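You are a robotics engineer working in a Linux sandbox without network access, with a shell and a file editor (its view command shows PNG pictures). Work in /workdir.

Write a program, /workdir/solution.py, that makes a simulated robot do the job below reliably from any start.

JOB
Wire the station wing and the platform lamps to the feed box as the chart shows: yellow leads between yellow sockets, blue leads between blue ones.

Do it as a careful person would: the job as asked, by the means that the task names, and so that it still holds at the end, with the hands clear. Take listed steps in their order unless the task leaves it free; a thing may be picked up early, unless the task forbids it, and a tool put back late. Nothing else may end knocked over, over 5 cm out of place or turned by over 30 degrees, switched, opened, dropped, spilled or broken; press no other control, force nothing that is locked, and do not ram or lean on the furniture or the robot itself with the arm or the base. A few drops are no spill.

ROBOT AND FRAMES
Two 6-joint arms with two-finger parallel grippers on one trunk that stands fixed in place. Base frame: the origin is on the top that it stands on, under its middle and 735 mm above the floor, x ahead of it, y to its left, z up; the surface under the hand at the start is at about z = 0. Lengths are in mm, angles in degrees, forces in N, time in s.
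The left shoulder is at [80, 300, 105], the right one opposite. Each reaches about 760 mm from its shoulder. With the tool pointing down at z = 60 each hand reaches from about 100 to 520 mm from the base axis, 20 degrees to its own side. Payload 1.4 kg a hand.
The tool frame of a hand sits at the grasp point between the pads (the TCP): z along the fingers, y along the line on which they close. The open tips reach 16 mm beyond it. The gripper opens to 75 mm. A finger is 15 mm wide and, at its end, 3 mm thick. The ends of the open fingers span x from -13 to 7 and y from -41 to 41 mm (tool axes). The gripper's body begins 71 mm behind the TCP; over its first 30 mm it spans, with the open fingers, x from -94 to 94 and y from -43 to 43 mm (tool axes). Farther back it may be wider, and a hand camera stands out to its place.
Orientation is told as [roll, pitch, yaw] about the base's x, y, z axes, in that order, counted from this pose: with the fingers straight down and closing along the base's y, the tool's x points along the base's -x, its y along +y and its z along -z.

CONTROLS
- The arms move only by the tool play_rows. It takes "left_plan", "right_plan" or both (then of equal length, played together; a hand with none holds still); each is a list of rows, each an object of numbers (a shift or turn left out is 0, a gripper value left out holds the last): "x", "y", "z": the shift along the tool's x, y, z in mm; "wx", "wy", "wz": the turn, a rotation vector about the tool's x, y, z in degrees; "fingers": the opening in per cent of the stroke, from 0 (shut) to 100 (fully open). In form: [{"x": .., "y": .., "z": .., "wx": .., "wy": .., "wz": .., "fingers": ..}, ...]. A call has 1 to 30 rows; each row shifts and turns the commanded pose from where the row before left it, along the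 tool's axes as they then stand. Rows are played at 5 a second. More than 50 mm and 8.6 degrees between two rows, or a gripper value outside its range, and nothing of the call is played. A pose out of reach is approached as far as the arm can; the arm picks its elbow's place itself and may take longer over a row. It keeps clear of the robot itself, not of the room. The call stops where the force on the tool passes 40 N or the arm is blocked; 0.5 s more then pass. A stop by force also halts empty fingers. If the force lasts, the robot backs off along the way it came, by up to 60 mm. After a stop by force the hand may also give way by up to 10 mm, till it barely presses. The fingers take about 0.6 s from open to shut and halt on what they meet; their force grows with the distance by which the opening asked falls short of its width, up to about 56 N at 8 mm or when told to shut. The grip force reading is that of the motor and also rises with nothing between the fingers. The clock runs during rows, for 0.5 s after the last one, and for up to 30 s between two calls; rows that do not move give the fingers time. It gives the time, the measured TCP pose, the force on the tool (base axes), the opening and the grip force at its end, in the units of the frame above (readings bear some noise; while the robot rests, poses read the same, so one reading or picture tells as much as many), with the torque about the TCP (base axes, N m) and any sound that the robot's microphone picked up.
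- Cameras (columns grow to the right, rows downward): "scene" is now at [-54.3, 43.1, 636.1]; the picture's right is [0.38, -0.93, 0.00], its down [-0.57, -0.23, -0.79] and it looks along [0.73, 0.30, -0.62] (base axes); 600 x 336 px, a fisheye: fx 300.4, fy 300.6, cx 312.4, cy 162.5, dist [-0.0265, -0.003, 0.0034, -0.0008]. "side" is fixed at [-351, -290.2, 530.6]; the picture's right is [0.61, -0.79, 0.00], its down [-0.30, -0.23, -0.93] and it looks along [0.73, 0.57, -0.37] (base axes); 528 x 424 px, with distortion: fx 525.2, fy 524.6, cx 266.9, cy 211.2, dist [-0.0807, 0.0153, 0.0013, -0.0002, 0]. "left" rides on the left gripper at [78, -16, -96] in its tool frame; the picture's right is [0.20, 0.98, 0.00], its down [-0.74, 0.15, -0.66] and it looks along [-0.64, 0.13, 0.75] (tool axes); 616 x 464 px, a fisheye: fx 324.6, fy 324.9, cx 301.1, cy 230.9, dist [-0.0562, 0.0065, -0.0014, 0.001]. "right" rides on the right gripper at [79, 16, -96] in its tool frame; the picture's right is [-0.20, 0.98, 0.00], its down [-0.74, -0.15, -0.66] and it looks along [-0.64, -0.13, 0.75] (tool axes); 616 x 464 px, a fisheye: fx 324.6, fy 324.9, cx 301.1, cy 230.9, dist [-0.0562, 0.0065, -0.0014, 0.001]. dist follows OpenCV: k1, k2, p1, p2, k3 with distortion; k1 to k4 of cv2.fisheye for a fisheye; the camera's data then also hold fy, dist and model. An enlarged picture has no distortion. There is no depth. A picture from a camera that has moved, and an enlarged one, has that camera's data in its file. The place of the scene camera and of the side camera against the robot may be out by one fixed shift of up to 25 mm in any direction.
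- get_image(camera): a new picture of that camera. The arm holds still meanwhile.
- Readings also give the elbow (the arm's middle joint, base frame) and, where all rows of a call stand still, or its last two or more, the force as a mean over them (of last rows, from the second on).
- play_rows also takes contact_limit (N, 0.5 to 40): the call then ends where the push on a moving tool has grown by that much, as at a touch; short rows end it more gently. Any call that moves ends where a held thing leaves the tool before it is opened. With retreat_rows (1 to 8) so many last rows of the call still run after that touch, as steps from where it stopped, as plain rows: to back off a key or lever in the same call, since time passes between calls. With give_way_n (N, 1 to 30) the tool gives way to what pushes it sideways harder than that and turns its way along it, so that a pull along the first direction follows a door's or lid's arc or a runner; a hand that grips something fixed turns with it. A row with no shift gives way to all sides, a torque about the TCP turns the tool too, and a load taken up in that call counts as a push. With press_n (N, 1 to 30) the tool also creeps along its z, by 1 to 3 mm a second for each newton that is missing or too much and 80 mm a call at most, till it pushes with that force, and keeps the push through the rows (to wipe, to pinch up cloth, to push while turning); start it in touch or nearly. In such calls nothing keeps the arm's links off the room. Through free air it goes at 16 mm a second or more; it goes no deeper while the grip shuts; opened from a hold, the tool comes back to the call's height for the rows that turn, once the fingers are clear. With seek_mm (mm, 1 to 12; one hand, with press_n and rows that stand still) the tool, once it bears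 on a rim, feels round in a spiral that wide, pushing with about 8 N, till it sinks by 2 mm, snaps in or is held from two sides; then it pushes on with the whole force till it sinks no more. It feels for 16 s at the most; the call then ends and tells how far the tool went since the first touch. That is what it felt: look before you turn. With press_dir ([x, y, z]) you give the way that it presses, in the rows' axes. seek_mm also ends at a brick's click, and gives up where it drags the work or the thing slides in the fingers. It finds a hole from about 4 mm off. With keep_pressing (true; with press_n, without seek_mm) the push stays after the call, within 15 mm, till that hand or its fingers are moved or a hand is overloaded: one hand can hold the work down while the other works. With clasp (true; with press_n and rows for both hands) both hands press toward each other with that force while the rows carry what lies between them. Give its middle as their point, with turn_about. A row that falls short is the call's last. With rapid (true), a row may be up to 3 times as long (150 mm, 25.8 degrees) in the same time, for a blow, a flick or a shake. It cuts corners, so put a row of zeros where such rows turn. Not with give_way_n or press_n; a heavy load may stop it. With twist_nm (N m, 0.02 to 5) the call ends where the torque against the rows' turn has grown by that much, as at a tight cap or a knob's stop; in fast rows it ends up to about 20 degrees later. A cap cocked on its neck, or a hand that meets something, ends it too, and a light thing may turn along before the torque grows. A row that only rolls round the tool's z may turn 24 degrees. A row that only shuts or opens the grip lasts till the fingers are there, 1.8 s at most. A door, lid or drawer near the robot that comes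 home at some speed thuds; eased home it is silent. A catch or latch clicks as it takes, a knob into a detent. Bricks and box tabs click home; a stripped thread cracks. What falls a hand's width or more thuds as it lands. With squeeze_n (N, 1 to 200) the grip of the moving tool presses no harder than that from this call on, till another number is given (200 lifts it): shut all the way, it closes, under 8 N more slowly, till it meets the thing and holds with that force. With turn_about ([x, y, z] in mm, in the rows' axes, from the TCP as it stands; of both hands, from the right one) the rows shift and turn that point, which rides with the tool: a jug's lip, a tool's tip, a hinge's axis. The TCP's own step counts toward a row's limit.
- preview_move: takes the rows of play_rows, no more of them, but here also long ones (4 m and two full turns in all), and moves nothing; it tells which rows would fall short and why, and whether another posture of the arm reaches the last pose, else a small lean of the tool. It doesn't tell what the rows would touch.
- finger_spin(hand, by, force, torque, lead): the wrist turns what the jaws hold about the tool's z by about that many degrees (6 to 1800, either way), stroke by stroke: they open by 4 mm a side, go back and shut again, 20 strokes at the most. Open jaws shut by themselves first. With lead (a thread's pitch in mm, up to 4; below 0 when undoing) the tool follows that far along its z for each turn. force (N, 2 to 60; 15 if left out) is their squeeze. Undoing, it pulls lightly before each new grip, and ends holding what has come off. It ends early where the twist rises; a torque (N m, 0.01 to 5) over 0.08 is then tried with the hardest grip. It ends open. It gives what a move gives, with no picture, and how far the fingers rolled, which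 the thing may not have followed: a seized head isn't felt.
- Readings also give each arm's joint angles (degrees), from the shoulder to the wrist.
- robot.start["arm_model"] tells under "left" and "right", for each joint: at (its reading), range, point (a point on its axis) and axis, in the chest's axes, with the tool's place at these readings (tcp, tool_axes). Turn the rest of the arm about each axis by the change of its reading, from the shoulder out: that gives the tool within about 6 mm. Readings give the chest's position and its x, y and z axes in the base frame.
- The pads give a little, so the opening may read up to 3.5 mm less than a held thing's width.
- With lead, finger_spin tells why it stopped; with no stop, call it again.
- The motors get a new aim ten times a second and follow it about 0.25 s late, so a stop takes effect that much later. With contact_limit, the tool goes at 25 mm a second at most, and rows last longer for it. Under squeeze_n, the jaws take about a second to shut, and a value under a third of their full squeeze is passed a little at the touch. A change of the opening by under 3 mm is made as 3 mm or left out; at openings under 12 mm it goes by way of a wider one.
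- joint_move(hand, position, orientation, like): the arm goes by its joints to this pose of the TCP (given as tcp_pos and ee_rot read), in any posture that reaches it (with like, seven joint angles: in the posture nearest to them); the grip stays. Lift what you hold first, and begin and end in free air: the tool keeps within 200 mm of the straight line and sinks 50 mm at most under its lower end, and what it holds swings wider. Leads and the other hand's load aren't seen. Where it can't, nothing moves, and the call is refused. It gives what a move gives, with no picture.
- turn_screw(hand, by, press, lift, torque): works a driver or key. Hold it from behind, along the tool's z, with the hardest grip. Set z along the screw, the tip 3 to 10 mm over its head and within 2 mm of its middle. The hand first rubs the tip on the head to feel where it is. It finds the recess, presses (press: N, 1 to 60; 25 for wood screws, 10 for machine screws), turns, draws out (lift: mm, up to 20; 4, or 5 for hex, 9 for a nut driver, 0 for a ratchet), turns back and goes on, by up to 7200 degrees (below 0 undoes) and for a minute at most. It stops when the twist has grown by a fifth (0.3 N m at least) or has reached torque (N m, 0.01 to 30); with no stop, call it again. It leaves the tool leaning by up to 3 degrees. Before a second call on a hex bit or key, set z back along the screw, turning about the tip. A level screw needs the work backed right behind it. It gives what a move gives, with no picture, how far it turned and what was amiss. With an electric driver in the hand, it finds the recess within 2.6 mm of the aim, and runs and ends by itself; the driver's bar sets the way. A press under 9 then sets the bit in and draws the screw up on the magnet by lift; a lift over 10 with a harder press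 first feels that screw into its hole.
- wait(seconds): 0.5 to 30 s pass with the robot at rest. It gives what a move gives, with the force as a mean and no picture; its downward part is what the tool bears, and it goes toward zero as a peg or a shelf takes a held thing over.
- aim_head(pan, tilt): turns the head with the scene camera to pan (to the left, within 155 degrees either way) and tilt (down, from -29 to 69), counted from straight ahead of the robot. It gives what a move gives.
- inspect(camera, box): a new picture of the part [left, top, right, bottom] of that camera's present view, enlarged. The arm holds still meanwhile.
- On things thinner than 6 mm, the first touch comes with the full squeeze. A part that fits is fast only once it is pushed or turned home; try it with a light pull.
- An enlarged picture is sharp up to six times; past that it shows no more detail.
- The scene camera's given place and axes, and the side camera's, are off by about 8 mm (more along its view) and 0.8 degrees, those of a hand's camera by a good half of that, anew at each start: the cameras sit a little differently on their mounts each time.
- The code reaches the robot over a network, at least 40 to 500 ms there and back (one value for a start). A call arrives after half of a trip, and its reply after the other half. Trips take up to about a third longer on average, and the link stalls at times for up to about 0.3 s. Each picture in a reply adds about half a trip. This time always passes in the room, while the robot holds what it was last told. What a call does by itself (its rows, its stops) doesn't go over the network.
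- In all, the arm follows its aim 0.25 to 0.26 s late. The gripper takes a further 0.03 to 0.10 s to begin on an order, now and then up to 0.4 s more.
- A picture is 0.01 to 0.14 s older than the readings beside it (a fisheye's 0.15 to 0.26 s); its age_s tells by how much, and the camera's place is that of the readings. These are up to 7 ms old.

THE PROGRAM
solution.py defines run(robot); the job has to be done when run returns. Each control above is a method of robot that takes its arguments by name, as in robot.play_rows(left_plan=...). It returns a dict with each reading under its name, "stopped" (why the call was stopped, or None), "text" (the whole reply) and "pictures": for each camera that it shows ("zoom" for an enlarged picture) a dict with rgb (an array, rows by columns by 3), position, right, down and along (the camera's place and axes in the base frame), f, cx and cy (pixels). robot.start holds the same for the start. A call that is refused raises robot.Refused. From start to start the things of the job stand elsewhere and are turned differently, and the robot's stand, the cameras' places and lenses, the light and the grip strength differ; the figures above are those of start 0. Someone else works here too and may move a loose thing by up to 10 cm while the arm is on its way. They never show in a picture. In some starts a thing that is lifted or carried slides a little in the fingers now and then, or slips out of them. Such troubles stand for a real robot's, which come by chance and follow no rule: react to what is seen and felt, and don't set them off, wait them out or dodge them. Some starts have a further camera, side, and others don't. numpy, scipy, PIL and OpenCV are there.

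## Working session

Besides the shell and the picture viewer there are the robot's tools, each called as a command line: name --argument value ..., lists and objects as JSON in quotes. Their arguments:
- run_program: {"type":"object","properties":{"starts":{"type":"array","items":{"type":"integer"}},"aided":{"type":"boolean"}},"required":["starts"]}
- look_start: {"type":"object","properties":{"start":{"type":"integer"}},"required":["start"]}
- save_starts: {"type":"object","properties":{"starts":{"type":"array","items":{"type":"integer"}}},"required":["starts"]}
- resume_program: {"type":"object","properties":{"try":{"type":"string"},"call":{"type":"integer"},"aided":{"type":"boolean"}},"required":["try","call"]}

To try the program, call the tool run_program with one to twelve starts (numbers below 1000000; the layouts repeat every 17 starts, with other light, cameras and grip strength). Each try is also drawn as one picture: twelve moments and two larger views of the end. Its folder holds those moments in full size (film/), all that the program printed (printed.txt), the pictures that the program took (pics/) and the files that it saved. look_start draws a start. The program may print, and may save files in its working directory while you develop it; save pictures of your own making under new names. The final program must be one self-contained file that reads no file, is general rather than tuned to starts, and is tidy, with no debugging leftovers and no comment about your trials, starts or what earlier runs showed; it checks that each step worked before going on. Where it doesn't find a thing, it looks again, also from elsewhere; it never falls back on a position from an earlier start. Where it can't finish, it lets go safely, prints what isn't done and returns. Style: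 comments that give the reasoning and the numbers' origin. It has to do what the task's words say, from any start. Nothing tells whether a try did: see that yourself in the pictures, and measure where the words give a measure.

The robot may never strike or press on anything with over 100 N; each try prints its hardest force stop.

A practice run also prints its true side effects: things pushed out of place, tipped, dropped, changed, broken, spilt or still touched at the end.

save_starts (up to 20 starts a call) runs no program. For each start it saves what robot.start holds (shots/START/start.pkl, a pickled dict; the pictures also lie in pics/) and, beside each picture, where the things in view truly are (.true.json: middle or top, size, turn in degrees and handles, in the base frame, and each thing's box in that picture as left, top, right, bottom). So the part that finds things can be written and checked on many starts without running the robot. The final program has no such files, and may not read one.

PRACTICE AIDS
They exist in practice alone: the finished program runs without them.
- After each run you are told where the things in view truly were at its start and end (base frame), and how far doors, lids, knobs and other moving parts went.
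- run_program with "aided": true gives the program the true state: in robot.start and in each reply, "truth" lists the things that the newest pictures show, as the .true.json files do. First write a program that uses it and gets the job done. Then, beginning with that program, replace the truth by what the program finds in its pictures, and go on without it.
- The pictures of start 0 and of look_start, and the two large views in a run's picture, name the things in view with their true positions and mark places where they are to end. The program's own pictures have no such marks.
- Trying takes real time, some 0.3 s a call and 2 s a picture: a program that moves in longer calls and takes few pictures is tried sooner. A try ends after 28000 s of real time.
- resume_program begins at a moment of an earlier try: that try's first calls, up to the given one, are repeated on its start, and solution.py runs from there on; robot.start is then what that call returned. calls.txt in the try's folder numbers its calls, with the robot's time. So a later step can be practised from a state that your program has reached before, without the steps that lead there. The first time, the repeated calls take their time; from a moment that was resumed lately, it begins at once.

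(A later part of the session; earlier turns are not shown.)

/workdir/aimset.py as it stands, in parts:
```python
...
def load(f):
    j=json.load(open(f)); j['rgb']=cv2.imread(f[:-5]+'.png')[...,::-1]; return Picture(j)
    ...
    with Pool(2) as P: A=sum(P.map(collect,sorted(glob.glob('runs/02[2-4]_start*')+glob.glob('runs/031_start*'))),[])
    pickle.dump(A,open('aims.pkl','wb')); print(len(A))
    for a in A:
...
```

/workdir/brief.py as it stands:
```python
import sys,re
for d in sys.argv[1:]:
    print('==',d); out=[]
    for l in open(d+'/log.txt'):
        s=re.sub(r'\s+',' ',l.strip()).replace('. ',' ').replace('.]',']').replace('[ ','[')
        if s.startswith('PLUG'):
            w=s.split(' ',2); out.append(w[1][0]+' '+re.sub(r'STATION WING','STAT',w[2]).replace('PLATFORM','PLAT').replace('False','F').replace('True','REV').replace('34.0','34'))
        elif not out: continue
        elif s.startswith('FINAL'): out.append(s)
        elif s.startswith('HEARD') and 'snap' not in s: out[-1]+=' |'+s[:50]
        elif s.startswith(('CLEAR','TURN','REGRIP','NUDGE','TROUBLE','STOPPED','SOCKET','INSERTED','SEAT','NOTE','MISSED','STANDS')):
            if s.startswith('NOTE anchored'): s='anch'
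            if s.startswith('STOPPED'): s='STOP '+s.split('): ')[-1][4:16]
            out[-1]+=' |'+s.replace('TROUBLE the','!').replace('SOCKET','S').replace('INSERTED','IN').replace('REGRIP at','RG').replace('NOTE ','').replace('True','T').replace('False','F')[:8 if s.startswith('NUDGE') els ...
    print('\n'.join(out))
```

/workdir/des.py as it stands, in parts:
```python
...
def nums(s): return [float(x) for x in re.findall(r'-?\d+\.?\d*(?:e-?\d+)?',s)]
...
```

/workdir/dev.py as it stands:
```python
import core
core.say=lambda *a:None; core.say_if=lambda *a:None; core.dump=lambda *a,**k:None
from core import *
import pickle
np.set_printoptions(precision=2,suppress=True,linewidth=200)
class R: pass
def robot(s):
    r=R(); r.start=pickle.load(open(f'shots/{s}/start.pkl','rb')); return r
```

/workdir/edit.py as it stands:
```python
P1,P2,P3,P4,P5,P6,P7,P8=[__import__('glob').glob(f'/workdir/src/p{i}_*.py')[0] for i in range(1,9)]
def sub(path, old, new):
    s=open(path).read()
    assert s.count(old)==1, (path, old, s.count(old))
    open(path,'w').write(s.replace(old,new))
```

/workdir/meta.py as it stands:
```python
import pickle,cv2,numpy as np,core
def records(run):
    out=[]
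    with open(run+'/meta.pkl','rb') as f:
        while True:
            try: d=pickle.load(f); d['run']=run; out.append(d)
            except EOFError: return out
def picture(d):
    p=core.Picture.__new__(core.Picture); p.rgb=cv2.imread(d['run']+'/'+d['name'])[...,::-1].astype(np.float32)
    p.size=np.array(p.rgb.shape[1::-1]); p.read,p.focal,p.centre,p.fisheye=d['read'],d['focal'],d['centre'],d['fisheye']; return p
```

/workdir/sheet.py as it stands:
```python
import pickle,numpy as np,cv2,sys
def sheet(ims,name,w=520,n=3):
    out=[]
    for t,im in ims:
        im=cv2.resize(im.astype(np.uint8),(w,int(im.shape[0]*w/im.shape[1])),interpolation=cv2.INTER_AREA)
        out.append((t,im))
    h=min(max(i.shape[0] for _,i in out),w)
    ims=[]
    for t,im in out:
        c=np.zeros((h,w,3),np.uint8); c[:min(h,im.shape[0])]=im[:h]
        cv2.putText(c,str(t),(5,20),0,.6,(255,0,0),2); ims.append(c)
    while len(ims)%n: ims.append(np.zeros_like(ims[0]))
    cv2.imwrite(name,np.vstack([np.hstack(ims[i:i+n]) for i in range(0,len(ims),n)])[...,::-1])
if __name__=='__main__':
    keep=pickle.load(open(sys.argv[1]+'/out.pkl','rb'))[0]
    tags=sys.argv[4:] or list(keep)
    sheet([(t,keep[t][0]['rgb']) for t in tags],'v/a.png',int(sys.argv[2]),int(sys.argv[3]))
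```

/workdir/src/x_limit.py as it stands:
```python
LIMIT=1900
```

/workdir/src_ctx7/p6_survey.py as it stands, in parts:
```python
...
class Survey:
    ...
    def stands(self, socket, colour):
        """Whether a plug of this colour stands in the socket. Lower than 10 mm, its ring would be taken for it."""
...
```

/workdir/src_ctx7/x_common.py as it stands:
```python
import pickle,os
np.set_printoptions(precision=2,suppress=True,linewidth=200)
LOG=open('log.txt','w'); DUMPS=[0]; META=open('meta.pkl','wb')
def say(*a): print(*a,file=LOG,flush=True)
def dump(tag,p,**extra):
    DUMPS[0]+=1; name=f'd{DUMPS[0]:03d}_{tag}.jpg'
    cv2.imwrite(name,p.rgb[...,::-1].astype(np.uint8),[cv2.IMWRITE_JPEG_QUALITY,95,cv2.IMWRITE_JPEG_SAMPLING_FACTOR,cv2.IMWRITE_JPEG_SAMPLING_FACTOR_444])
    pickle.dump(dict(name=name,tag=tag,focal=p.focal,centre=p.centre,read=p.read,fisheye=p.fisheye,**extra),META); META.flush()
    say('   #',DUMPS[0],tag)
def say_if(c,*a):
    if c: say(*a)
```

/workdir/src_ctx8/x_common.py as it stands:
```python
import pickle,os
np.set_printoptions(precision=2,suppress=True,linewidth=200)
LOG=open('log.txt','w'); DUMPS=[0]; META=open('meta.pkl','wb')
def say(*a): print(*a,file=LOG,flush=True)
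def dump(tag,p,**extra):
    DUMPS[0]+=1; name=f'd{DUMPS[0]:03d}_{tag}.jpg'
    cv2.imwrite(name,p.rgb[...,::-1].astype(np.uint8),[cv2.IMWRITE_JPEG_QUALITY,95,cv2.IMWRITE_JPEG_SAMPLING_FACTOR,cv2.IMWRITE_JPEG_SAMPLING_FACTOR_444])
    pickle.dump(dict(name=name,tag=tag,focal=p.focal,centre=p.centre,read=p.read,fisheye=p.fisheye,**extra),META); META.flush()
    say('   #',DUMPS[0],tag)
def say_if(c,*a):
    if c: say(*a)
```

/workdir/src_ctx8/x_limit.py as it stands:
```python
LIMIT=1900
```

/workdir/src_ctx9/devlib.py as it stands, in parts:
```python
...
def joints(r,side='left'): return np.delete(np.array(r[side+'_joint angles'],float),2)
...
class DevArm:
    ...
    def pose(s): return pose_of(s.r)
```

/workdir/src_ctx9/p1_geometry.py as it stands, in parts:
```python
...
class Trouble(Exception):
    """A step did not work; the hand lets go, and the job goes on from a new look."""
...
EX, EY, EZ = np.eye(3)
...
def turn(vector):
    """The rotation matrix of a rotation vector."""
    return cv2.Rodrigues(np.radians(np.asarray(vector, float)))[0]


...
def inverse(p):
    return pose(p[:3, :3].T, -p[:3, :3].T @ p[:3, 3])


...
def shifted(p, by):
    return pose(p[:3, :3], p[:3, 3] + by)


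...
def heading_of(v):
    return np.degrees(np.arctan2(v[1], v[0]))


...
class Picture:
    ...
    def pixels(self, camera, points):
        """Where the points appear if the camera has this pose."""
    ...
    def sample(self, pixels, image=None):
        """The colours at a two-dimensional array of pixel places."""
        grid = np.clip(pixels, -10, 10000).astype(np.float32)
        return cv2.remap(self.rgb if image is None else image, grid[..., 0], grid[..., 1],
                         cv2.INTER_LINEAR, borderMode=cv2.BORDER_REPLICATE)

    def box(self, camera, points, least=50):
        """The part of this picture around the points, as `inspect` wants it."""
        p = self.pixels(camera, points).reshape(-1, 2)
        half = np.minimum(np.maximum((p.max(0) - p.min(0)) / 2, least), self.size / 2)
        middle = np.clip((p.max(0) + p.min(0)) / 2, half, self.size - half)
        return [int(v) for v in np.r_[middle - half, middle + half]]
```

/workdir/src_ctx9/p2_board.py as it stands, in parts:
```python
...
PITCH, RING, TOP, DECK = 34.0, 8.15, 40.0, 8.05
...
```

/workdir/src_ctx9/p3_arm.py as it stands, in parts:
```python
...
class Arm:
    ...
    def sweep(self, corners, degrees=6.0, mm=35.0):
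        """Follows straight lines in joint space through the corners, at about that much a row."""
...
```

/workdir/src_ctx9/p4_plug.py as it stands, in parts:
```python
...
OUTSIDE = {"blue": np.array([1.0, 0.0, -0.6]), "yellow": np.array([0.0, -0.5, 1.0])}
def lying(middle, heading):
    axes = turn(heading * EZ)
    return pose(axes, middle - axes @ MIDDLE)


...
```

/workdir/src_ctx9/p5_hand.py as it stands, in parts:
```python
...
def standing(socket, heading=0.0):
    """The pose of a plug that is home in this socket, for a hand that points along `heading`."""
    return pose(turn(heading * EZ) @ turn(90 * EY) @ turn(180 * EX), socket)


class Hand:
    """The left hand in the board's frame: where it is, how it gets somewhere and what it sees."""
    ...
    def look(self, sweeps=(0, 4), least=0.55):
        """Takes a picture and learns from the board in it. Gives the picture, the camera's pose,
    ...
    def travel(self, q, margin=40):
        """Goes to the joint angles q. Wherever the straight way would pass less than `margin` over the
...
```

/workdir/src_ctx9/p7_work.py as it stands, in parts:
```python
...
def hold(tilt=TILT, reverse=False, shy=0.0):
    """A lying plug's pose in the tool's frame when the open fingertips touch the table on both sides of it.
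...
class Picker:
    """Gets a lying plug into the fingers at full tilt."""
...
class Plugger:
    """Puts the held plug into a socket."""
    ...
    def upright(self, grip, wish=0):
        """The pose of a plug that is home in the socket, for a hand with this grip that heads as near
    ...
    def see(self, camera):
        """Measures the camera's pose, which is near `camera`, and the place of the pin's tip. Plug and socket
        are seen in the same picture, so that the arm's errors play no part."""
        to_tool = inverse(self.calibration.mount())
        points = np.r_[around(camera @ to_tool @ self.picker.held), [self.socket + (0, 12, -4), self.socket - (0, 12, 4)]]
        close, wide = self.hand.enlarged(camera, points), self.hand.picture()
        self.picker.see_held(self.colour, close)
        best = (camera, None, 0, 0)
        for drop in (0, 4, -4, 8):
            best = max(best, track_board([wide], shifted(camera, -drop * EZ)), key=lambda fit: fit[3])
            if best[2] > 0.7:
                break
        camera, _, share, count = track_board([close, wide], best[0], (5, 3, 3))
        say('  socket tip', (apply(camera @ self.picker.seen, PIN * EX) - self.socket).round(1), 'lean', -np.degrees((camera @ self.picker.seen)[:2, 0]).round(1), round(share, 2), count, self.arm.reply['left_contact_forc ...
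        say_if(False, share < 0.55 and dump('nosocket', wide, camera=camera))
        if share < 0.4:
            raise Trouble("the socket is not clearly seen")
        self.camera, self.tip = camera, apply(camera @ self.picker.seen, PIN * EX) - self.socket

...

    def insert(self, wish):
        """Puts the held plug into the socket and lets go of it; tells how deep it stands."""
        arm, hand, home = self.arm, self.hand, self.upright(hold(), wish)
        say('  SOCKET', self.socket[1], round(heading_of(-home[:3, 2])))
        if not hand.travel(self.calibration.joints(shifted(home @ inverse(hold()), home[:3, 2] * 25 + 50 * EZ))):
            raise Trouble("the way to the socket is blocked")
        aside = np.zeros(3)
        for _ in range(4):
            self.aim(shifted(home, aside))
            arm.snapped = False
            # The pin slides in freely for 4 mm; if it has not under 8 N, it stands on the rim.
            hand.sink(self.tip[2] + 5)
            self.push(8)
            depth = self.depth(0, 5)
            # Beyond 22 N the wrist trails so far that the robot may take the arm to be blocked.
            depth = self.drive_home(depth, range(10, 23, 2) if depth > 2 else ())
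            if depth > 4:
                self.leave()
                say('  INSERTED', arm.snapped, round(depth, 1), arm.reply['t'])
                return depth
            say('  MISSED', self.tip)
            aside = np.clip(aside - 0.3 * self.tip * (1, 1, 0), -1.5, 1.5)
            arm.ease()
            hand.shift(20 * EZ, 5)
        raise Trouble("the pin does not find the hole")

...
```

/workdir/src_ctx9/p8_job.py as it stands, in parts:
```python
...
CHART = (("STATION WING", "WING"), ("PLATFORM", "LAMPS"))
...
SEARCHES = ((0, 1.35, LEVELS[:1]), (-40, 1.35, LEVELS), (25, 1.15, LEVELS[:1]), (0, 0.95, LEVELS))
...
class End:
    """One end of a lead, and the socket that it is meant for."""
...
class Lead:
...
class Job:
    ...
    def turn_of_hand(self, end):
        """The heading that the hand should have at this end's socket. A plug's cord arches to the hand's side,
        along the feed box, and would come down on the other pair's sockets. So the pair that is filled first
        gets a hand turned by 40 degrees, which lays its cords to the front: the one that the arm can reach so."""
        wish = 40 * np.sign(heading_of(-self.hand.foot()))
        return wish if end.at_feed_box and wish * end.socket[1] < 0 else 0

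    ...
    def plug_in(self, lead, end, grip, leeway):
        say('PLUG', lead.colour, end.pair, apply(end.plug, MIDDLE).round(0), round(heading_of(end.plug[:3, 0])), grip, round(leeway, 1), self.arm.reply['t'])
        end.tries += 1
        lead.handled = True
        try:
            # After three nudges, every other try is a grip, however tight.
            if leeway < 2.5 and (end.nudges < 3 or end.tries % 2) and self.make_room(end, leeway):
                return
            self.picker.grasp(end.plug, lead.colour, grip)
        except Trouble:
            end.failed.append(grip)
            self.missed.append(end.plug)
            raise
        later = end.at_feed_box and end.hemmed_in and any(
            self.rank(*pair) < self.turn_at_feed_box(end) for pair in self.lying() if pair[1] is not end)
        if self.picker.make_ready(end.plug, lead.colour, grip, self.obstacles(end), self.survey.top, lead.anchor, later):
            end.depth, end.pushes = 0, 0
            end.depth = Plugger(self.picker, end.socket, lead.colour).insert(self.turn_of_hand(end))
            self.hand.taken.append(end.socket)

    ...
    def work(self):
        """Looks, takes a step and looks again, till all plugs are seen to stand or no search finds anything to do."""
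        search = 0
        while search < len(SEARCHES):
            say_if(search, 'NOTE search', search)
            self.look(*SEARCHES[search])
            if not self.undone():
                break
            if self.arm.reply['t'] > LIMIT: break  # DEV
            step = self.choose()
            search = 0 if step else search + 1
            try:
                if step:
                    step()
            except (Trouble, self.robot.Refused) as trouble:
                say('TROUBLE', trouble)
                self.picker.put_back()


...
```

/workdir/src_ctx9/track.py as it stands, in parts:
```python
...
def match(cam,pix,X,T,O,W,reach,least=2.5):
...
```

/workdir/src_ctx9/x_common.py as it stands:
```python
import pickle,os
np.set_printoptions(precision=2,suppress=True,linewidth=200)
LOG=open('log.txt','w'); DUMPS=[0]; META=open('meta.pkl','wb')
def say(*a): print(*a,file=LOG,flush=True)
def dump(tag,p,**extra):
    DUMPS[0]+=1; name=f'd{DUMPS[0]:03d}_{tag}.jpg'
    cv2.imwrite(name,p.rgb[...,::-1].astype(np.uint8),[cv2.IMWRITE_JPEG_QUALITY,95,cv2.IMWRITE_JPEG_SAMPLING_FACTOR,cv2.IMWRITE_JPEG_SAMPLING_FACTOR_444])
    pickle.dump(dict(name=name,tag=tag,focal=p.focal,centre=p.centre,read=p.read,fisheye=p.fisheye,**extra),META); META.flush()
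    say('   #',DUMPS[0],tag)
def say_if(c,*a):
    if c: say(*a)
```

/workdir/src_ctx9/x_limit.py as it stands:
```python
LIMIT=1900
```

View /workdir/v/a.png

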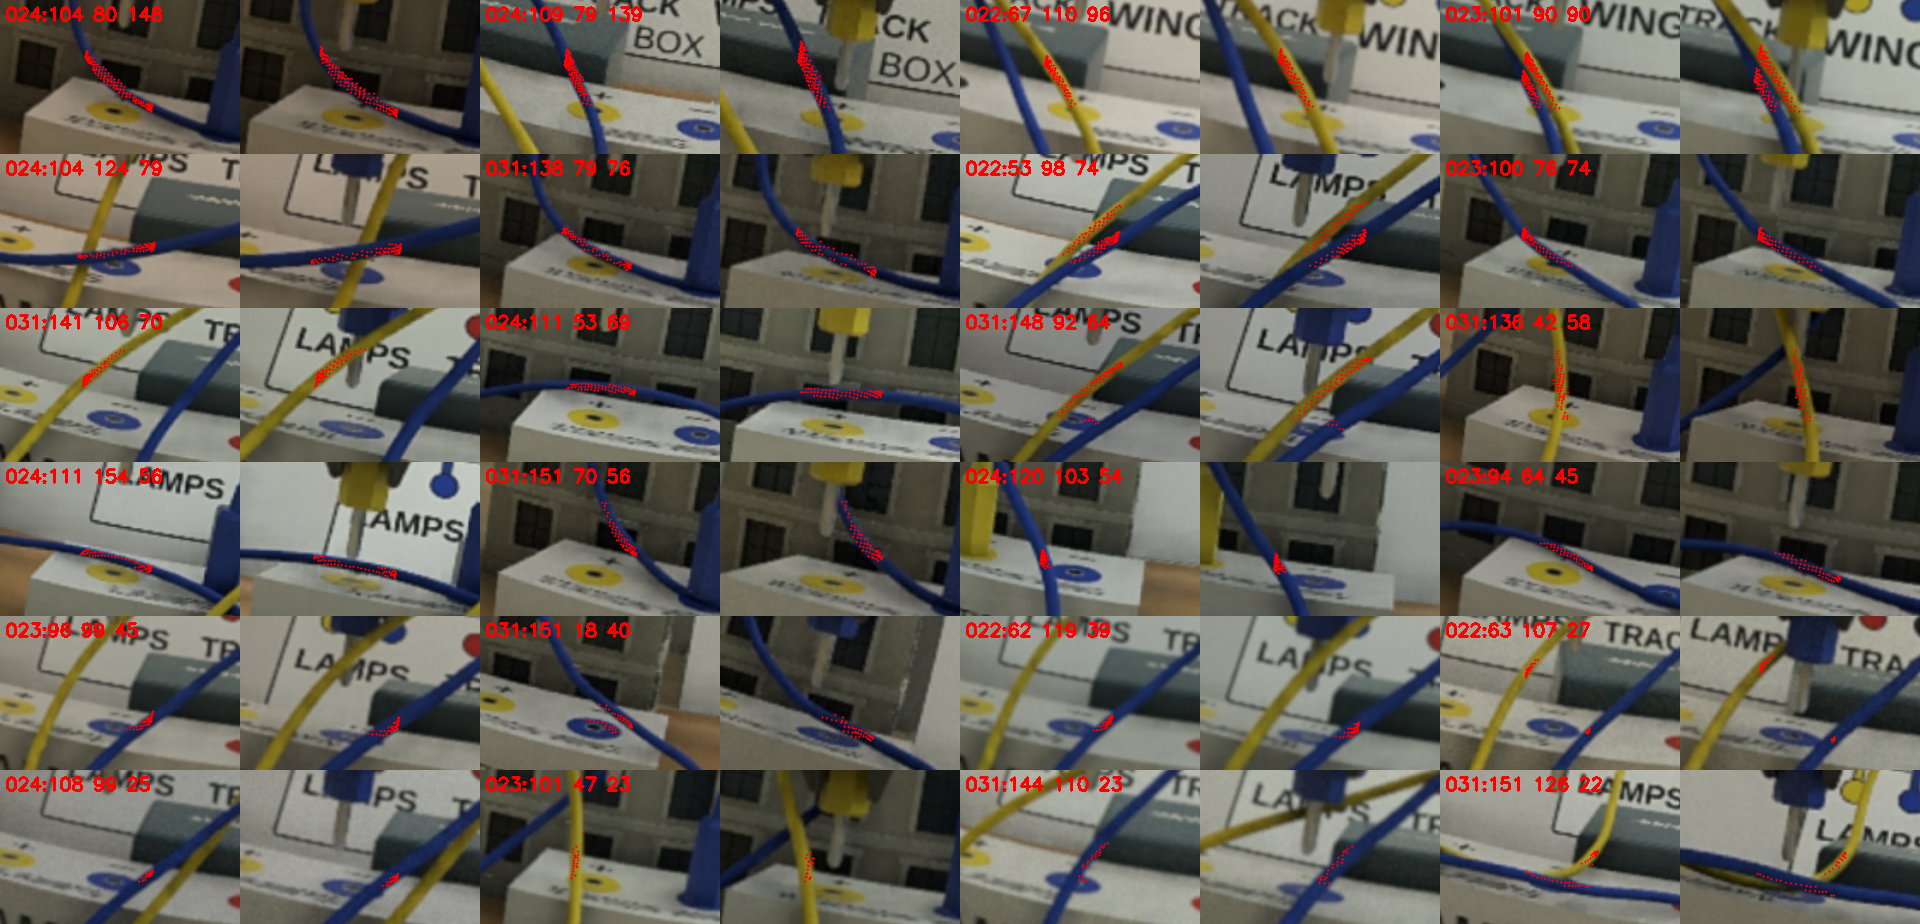

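```bash
cd /workdir && cat > sv.py <<'EOF'
import sys,re,glob
from dev import *
import meta
from sheet import sheet
# sv.py W N y1,y2 RUN:start ... : rectified survey after the insertion at these sockets
w,n,ys=int(sys.argv[1]),int(sys.argv[2]),[float(v) for v in sys.argv[3].split(',')]; ims=[]
for a in sys.argv[4:]:
    d='runs/%s_start%s'%tuple(a.split(':')); L=open(d+'/log.txt').read().split('\n'); recs={int(r['name'][1:4]):r for r in meta.records(d)}
    got={}; y=None
    for l in L:
        m=re.match(r'\s+SOCKET (\S+) (\S+)',l)
        if m: y=float(m.group(1))
        m=re.match(r'\s+# (\d+) survey',l)
        if m and y is not None: got[round(y)]=int(m.group(1)); y=None
    for y in ys:
        r=recs[got[round(y)]]; p=meta.picture(r)
        g=np.stack(np.meshgrid(np.arange(330,-200,-1.),np.arange(130,-270,-1.)),-1)[...,::-1]
        ims.append((f'{a} {y}',p.sample(p.pixels(r['camera'],np.concatenate([g,np.full(g.shape[:2]+(1,),20.)],-1))).clip(0,255)))
sheet(ims,'v/a.png',w,n)
EOF
python3 sv.py 480 4 -61,-95 031:144 031:147 031:141 031:148 031:139 031:140 031:136 031:138
```

```text
(no output)
```

View /workdir/v/a.png

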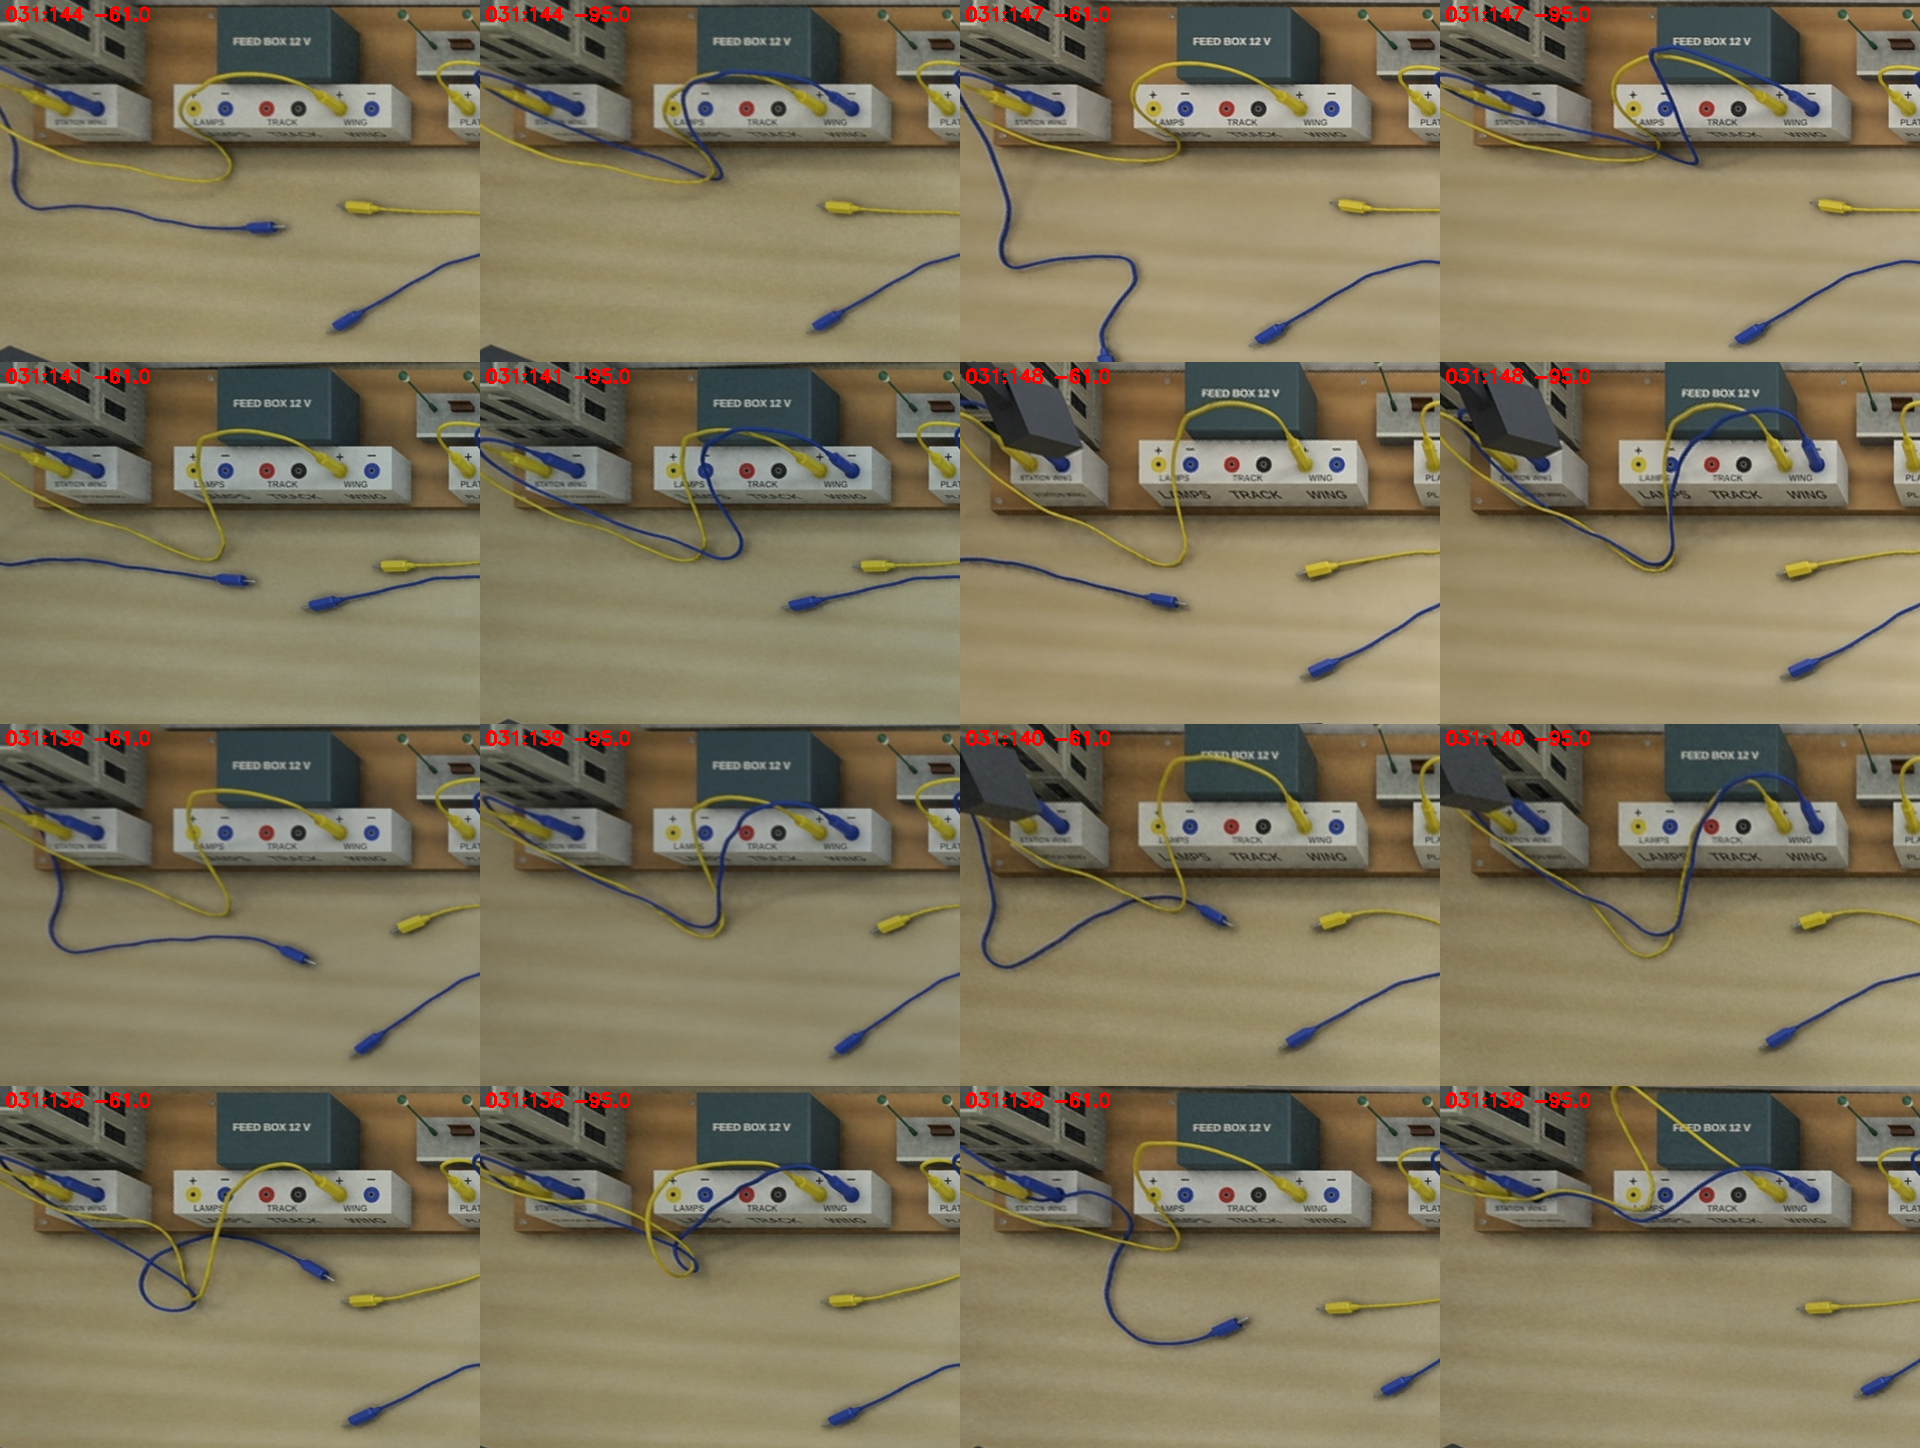

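```bash
cd /workdir && cat > src/x_resume.py <<'EOF'
import re, glob, json
def run(robot):
    cfg = json.load(open('/workdir/resume.json')); t = robot.start['t']
    for d in cfg['runs']:
        L = open(f'/workdir/runs/{d}/log.txt').read().split('\n')
        at = [i for i, l in enumerate(L) if l.startswith('PLUG') and abs(float(l.split()[-1]) - t) < 0.06]
        if at: break
    at = at[0]; nums = lambda s: [float(v) for v in re.findall(r'-?\d+\.?\d*(?:e-?\d+)?', s)]
    job = Job(robot); job.arm.adrift = True
    b = nums(next(l for l in L if l.startswith('board')))
    job.survey.board = pose(turn(b[3] * EZ), b[:3])
    recs = []
    with open(f'/workdir/runs/{d}/meta.pkl', 'rb') as f:
        while True:
            try: recs.append(pickle.load(f))
            except EOFError: break
    job.survey.camera = next(r['camera'] for r in recs if r['tag'] == 'survey')
    start = dict(robot.start); start['pictures'] = robot.get_image(camera='left')['pictures']; robot.start = start
    job.hand = Hand(robot, job.arm, job.survey.board); job.picker = Picker(job.hand); cal = job.hand.calibration
    snap = [r for r in recs if r['tag'] == 'state' and abs(r['t'] - t) < 0.06]
    if snap:
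        cal.x, cal.covariance, job.missed = snap[-1]['x'], snap[-1]['cov'], snap[-1]['missed']
        for colour, handled, ends in snap[-1]['leads']:
            lead = Lead.__new__(Lead); lead.colour, lead.handled, lead.ends = colour, handled, []
            for e in ends:
                end = End(e['plug'], e['pair'], colour); end.__dict__.update(e); lead.ends.append(end)
            job.leads.append(lead)
    else:
        k = next(i for i, l in enumerate(L) if l.startswith('cal'))
        cal.x = np.array(nums(' '.join(L[k:k + 3]).split(']')[0])); cal.covariance *= 0.05
        for colour in OUTSIDE:
            for pairs in CHART:
                lead = Lead.__new__(Lead); lead.colour, lead.handled, lead.ends = colour, False, []
                for pair in pairs:
                    later = [l for l in L[at:] if l.startswith(f'PLUG {colour} {pair} [')]
                    v = nums(later[0]) if later else [0, 0, 0, 0]
                    end = End(lying(np.array(v[:3]), v[3]), pair, colour)
                    if not later: end.depth, end.stands = 13.8, True
                    lead.ends.append(end)
                job.leads.append(lead)
    steps, choose = [cfg['steps']], job.choose
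    class Done(Exception): pass
    def limited():
        steps[0] -= 1
        if steps[0] < 0: raise Done
        return choose()
    job.choose = limited
    exec(cfg.get('code', ''), globals(), dict(job=job))
    with suppress(Done): job.work()
    say('FINAL', [(end.pair[:1] + lead.colour[0], round(float(end.depth or 0), 1)) for lead, end in job.ends()])
EOF
cat >> src/x_common.py <<'EOF'
def snapshot(job):
    c=job.hand.calibration
    pickle.dump(dict(name='d000_state',tag='state',t=job.arm.reply['t'],x=c.x,cov=c.covariance,missed=job.missed,leads=[(l.colour,l.handled,[dict(e.__dict__) for e in l.ends]) for l in job.leads]),META); META.flush()
EOF
cat > callat.py <<'EOF'
import sys
# callat.py RUN_startK : call number of each PLUG line
d='runs/'+sys.argv[1]; C=[l.split() for l in open(d+'/calls.txt')]
for l in open(d+'/log.txt'):
    if l.startswith('PLUG') and (len(sys.argv)<3 or sys.argv[2] in l):
        t=float(l.split()[-1]); print([c[0] for c in C if abs(float(c[1])-t)<0.051 and c[3] in('play_rows','joint_move')],l.strip())
EOF
python3 - <<'EOF'
from edit import *
sub(P8,"""            self.look(*SEARCHES[search])
""","""            self.look(*SEARCHES[search])
            snapshot(self)  # DEV
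""")
sub(P7,'''    def insert(self, wish):
        """Puts the held plug into the socket and lets go of it; tells how deep it stands."""
        arm, hand, home = self.arm, self.hand, self.upright(hold(), wish)
        say('  SOCKET', self.socket[1], round(heading_of(-home[:3, 2])))
        if not hand.travel(self.calibration.joints(shifted(home @ inverse(hold()), home[:3, 2] * 25 + 50 * EZ))):
            raise Trouble("the way to the socket is blocked")
''','''    def approach(self, home, from_behind):
        """Brings the pin's tip to 36 mm over the box. Cords that hang in front of the socket would be pushed onto it
        by a plug from the front; so it then passes over their arches, 100 mm high, and comes down behind them."""
        stops = [home[:3, 2] * -12 + height * EZ for height in (120, 85, 50)] if from_behind else [home[:3, 2] * 25 + 50 * EZ]
        way = [self.calibration.joints(shifted(home @ inverse(hold()), stop)) for stop in stops]
        if from_behind:
            way.insert(0, self.calibration.joints(shifted(home @ inverse(hold()), home[:3, 2] * 100 + 120 * EZ)))
        if not (self.hand.travel(way[0]) and self.arm.sweep(way)):
            raise Trouble("the way to the socket is blocked")

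    def insert(self, wish, from_behind):
        """Puts the held plug into the socket and lets go of it; tells how deep it stands."""
        arm, hand, home = self.arm, self.hand, self.upright(hold(), wish)
        say('  SOCKET', self.socket[1], round(heading_of(-home[:3, 2])))
        self.approach(home, from_behind)
''')
sub(P8,"""            end.depth = Plugger(self.picker, end.socket, lead.colour).insert(self.turn_of_hand(end))
""","""            wish = self.turn_of_hand(end)
            end.depth = Plugger(self.picker, end.socket, lead.colour).insert(wish, end.at_feed_box and not wish)
""")
sub(P7,"""        say_if(False, share < 0.55 and dump('nosocket', wide, camera=camera))
""","""        dump('see', wide, camera=camera)
""")
EOF
python3 -c "
from dev import *
print(standing(np.zeros(3),0)[:3,:3])"
python3 callat.py 031_start144 'blue LAMPS'; python3 callat.py 031_start147 'blue LAMPS'; python3 callat.py 031_start138 'blue STAT'; python3 callat.py 031_start151 'blue STAT'
echo '{"runs":["031_start144","031_start147","031_start138","031_start151"],"steps":2}' > resume.json; python3 build.py src/x_common.py src/x_limit.py src/x_resume.py
```

```text
[[ 0.  0. -1.]
 [ 0. -1. -0.]
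 [-1.  0. -0.]]
['569'] PLUG blue LAMPS [-222.  -41.    6.] 120 (34.0, False, 0) 20.0 832.9
['534'] PLUG blue LAMPS [-237.    1.    6.] 122 (34.0, False, 0) 20.0 736.6
['66'] PLUG blue STATION WING [-74.  51.   6.] -102 (5, False, 0) 14.3 88.9
['17'] PLUG blue STATION WING [-55. 117.   6.] -110 (-15, False, 0) 10.3 25.2
['71'] PLUG blue STATION WING [-57. 118.   6.] -112 (-15, False, 0) 12.2 97.8
```

resume_program --try "031_start144" --call 569

```text
start 144: the program ran to its end; ended at 992 s after 110 calls; force stops 0; side effects: none; picture: runs/032_start144/film.png
truly, at the start (base frame, mm): yellow lead middle [539.0, 557.0, 2.0]; yellow plug middle [456.0, 427.0, 6.0], turned 155.0 degrees; yellow plug middle [492.0, 410.0, 6.0], turned 155.0 degrees; yellow lead middle [280.0, 104.0, 2.0]; yellow plug middle [385.0, 218.0, 6.0], turned 130.0 degrees; yellow plug middle [411.0, 188.0, 6.0], turned 130.0 degrees; blue lead middle [571.0, 401.0, 2.0]; blue plug middle [446.0, 310.0, 6.0], turned 133.0 degrees; blue plug middle [473.0, 281.0, 6.0], turned 133.0 degrees; blue lead middle [203.0, 208.0, 2.0]; blue plug middle [304.0, 325.0, 6.0], turned 132.0 degrees; blue plug middle [331.0, 295.0, 6.0], turned 132.0 degrees; scatter jar middle [543.0, -168.0, 396.0], turned -147.0 degrees; wiring chart middle [648.0, 31.0, 133.0], turned -135.0 degrees; model goods van middle [556.0, -153.0, 527.0], turned 43.0 degrees; scatter jar middle [618.0, -93.0, 396.0], turned -138.0 degrees
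truly, at the end (base frame, mm): yellow lead middle [543.0, 290.0, 60.0]; yellow plug middle [445.0, 147.0, 52.0], turned -95.0 degrees; yellow plug middle [653.0, 354.0, 52.0], turned 53.0 degrees; yellow lead middle [410.0, 138.0, 62.0]; yellow plug middle [556.0, 258.0, 52.0], turned -135.0 degrees; yellow plug middle [349.0, 50.0, 52.0], turned -135.0 degrees; blue lead middle [539.0, 274.0, 60.0]; blue plug middle [421.0, 123.0, 52.0], turned 87.0 degrees; blue plug middle [629.0, 330.0, 52.0], turned 51.0 degrees; blue lead middle [398.0, 125.0, 62.0]; blue plug middle [532.0, 234.0, 52.0], turned -134.0 degrees; blue plug middle [325.0, 26.0, 52.0], turned -136.0 degrees; scatter jar middle [543.0, -168.0, 396.0], turned -147.0 degrees; model goods van middle [556.0, -153.0, 527.0], turned 43.0 degrees; scatter jar middle [618.0, -93.0, 396.0], turned -138.0 degrees
```

resume_program --try "031_start147" --call 534

```text
start 147: the program ran to its end; ended at 871 s after 106 calls; force stops 0; side effects: none; picture: runs/033_start147/film.png
truly, at the start (base frame, mm): yellow lead middle [560.0, 513.0, 2.0]; yellow plug middle [458.0, 396.0, 6.0], turned 146.0 degrees; yellow plug middle [491.0, 374.0, 6.0], turned 146.0 degrees; yellow lead middle [219.0, 123.0, 2.0]; yellow plug middle [362.0, 183.0, 6.0], turned 105.0 degrees; yellow plug middle [372.0, 144.0, 6.0], turned 105.0 degrees; blue lead middle [532.0, 394.0, 2.0]; blue plug middle [402.0, 309.0, 6.0], turned 131.0 degrees; blue plug middle [428.0, 279.0, 6.0], turned 131.0 degrees; blue lead middle [217.0, 255.0, 2.0]; blue plug middle [324.0, 367.0, 6.0], turned 129.0 degrees; blue plug middle [349.0, 336.0, 6.0], turned 129.0 degrees; scatter jar middle [543.0,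 -168.0, 396.0], turned -147.0 degrees; wiring chart middle [649.0, 28.0, 133.0], turned -135.0 degrees; model goods van middle [556.0, -153.0, 527.0], turned 43.0 degrees; scatter jar middle [618.0, -93.0, 396.0], turned -138.0 degrees
truly, at the end (base frame, mm): yellow lead middle [562.0, 297.0, 59.0]; yellow plug middle [446.0, 147.0, 52.0], turned -94.0 degrees; yellow plug middle [653.0, 354.0, 52.0], turned 52.0 degrees; yellow lead middle [418.0, 150.0, 61.0]; yellow plug middle [556.0, 258.0, 52.0], turned -76.0 degrees; yellow plug middle [349.0, 50.0, 52.0], turned -135.0 degrees; blue lead middle [538.0, 259.0, 62.0]; blue plug middle [422.0, 123.0, 52.0], turned 144.0 degrees; blue plug middle [629.0, 330.0, 52.0], turned 47.0 degrees; blue lead middle [396.0, 123.0, 58.0]; blue plug middle [532.0, 233.0, 52.0], turned -135.0 degrees; blue plug middle [325.0, 26.0, 52.0], turned -135.0 degrees; scatter jar middle [543.0, -168.0, 396.0], turned -147.0 degrees; model goods van middle [556.0, -153.0, 527.0], turned 43.0 degrees; scatter jar middle [618.0, -93.0, 396.0], turned -138.0 degrees
```

```bash
cd /workdir && python3 brief.py runs/032_start144 runs/033_start147 | cut -c1-200; ls runs/032_start144 runs/033_start147 | grep -E "aim|see" | tr '\n' ' '
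```

```text
== runs/032_start144
b LAMPS [-222 -41 6] 120 (34, F, 0) 20.0 835.4 |S 60.95 0 |IN T 13.7 915.8 |STANDS -60.95 0.33
y LAMPS [-94 -57 5] 86 (34, F, 0) 20.0 919.5 |S 94.95 0 |IN T 13.7 984.6 |STANDS -231.8 0.75 |STANDS -60.95 0.32
FINAL [('Sb', 13.8), ('Wb', 13.8), ('Pb', 13.8), ('Lb', 13.7), ('Sy', 13.8), ('Wy', 13.8), ('Py', 13.8), ('Ly', 13.7)]
== runs/033_start147
b LAMPS [-237 1 6] 122 (34, F, 0) 20.0 739.0 |S 60.95 0 |IN T 13.9 803.5 |STANDS -60.95 0.34
y LAMPS [-93 -94 6] 82 (34, F, 0) 20.0 807.1 |S 94.95 0 |IN T 13.7 864.6 |STANDS -60.95 0.66
FINAL [('Sb', 13.8), ('Wb', 13.8), ('Pb', 13.8), ('Lb', 13.9), ('Sy', 13.8), ('Wy', 13.8), ('Py', 13.8), ('Ly', 13.7)]
d006_aim.jpg d009_see.jpg d011_see.jpg d013_see.jpg d015_see.jpg d017_see.jpg d019_see.jpg d025_aim.jpg d028_see.jpg d030_see.jpg d032_see.jpg d034_see.jpg d006_aim.jpg d009_see.jpg d011_see.jpg d013_see.jpg d015_see.jpg d021_aim.jpg d024_see.jpg d026_see.jpg d028_see.jpg 
```

```bash
cd /workdir && cat > ds.py <<'EOF'
import sys,glob,cv2
from sheet import sheet
# ds.py W N run:start:id,id ...
w,n=int(sys.argv[1]),int(sys.argv[2]); ims=[]
for a in sys.argv[3:]:
    run,s,ids=a.split(':')
    for i in ids.split(','):
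        for f in sorted(glob.glob(f'runs/{run}_start{s}/d{int(i):03d}_*.jpg')): ims.append((s+' '+f.split('/')[-1][1:-4],cv2.imread(f)[...,::-1]))
sheet(ims,'v/a.png',w,n)
EOF
python3 ds.py 450 4 032:144:6,9,25,28 033:147:6,9,21,24
```

```text
(no output)
```

View /workdir/v/a.png

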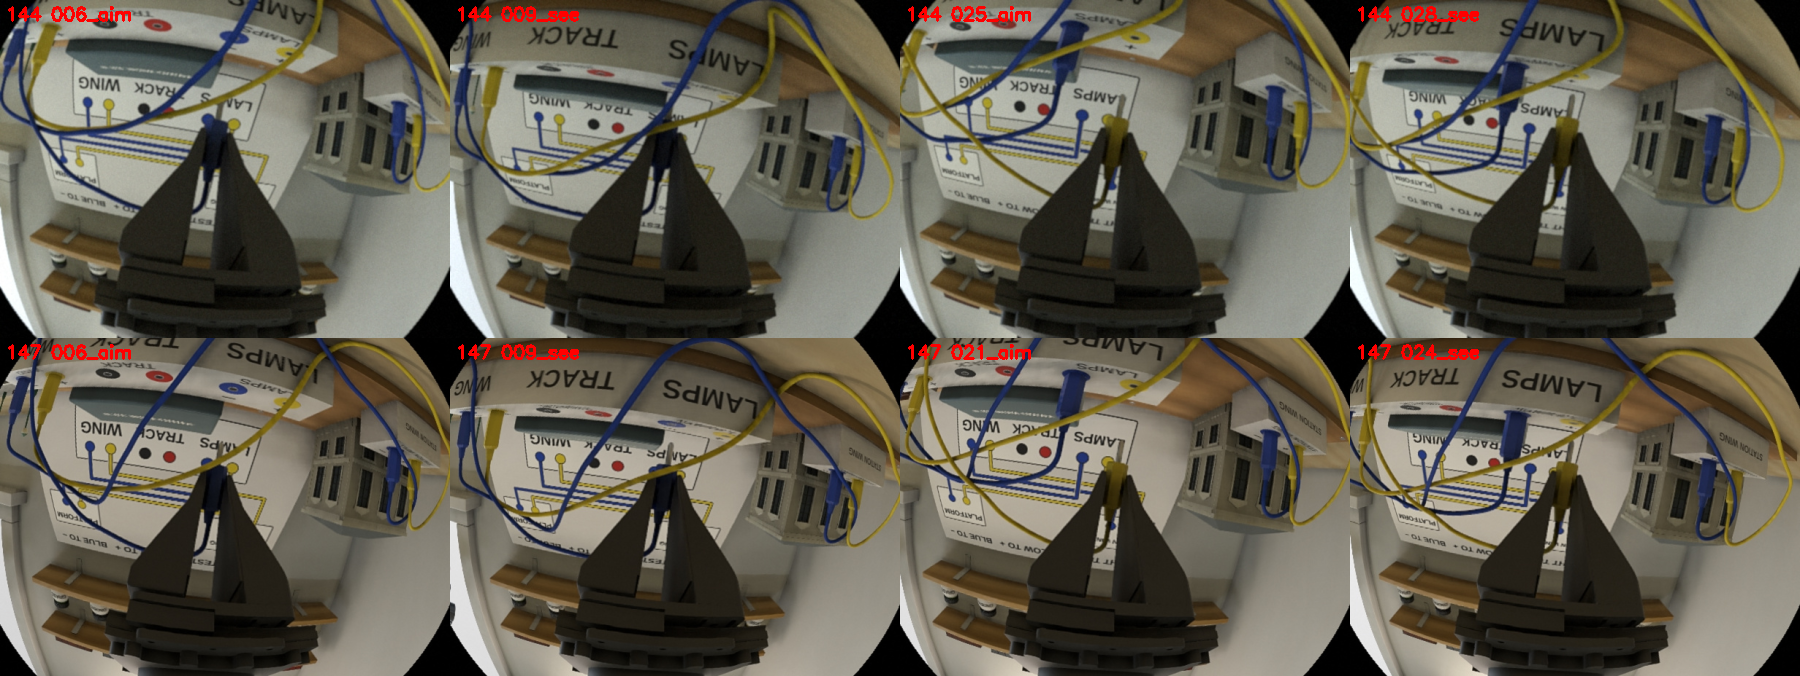

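```bash
cd /workdir && cat > loopa.py <<'EOF'
from aimset import *
from sheet import sheet
A=pickle.load(open('aims.pkl','rb')); rows=[]
for a in A:
    if abs(a['y'])<150: continue
    d='runs/'+a['run'].replace(':','_start'); L=open(d+'/log.txt').read().split('\n')
    i=next(k for k,l in enumerate(L) if re.match(r'\s+# %d aim'%a['id'],l))
    j=max(k for k in range(i) if L[k].startswith('PLUG')); name=L[j].split('[')[0]
    nums=lambda s:[float(v) for v in re.findall(r'-?\d+\.?\d*',s)]
    first=nums(next(l for l in L if l.startswith(name))); last=nums(L[j])
    rg=[nums(l) for l in L[j:i] if 'REGRIP' in l]; last=rg[0] if rg else last
    rows.append((abs(last[1]-a['y']),a,first,last))
rows.sort(key=lambda r:-r[0]); ims=[]
for dy,a,first,last in rows[:32]:
    f,c,_=a['views'][1]; p=load(f); s=np.array([0,a['y'],TOP]); u,v=p.pixels(c,s+12*EZ)
    g=np.stack(np.meshgrid(np.linspace(u+140,u-140,240),np.linspace(v+130,v-110,200)),-1)
    ims.append((f"{a['run'][4:]} {dy:.0f} {first[1]:.0f}>{last[1]:.0f}",p.sample(g).clip(0,255)))
sheet(ims,'v/a.png',240,8); print(len(rows),[round(r[0]) for r in rows[::8]])
EOF
python3 loopa.py
```

```text
170 [318, 272, 258, 238, 232, 218, 218, 198, 195, 190, 179, 172, 170, 161, 154, 152, 138, 132, 118, 112, 95, 78]
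```

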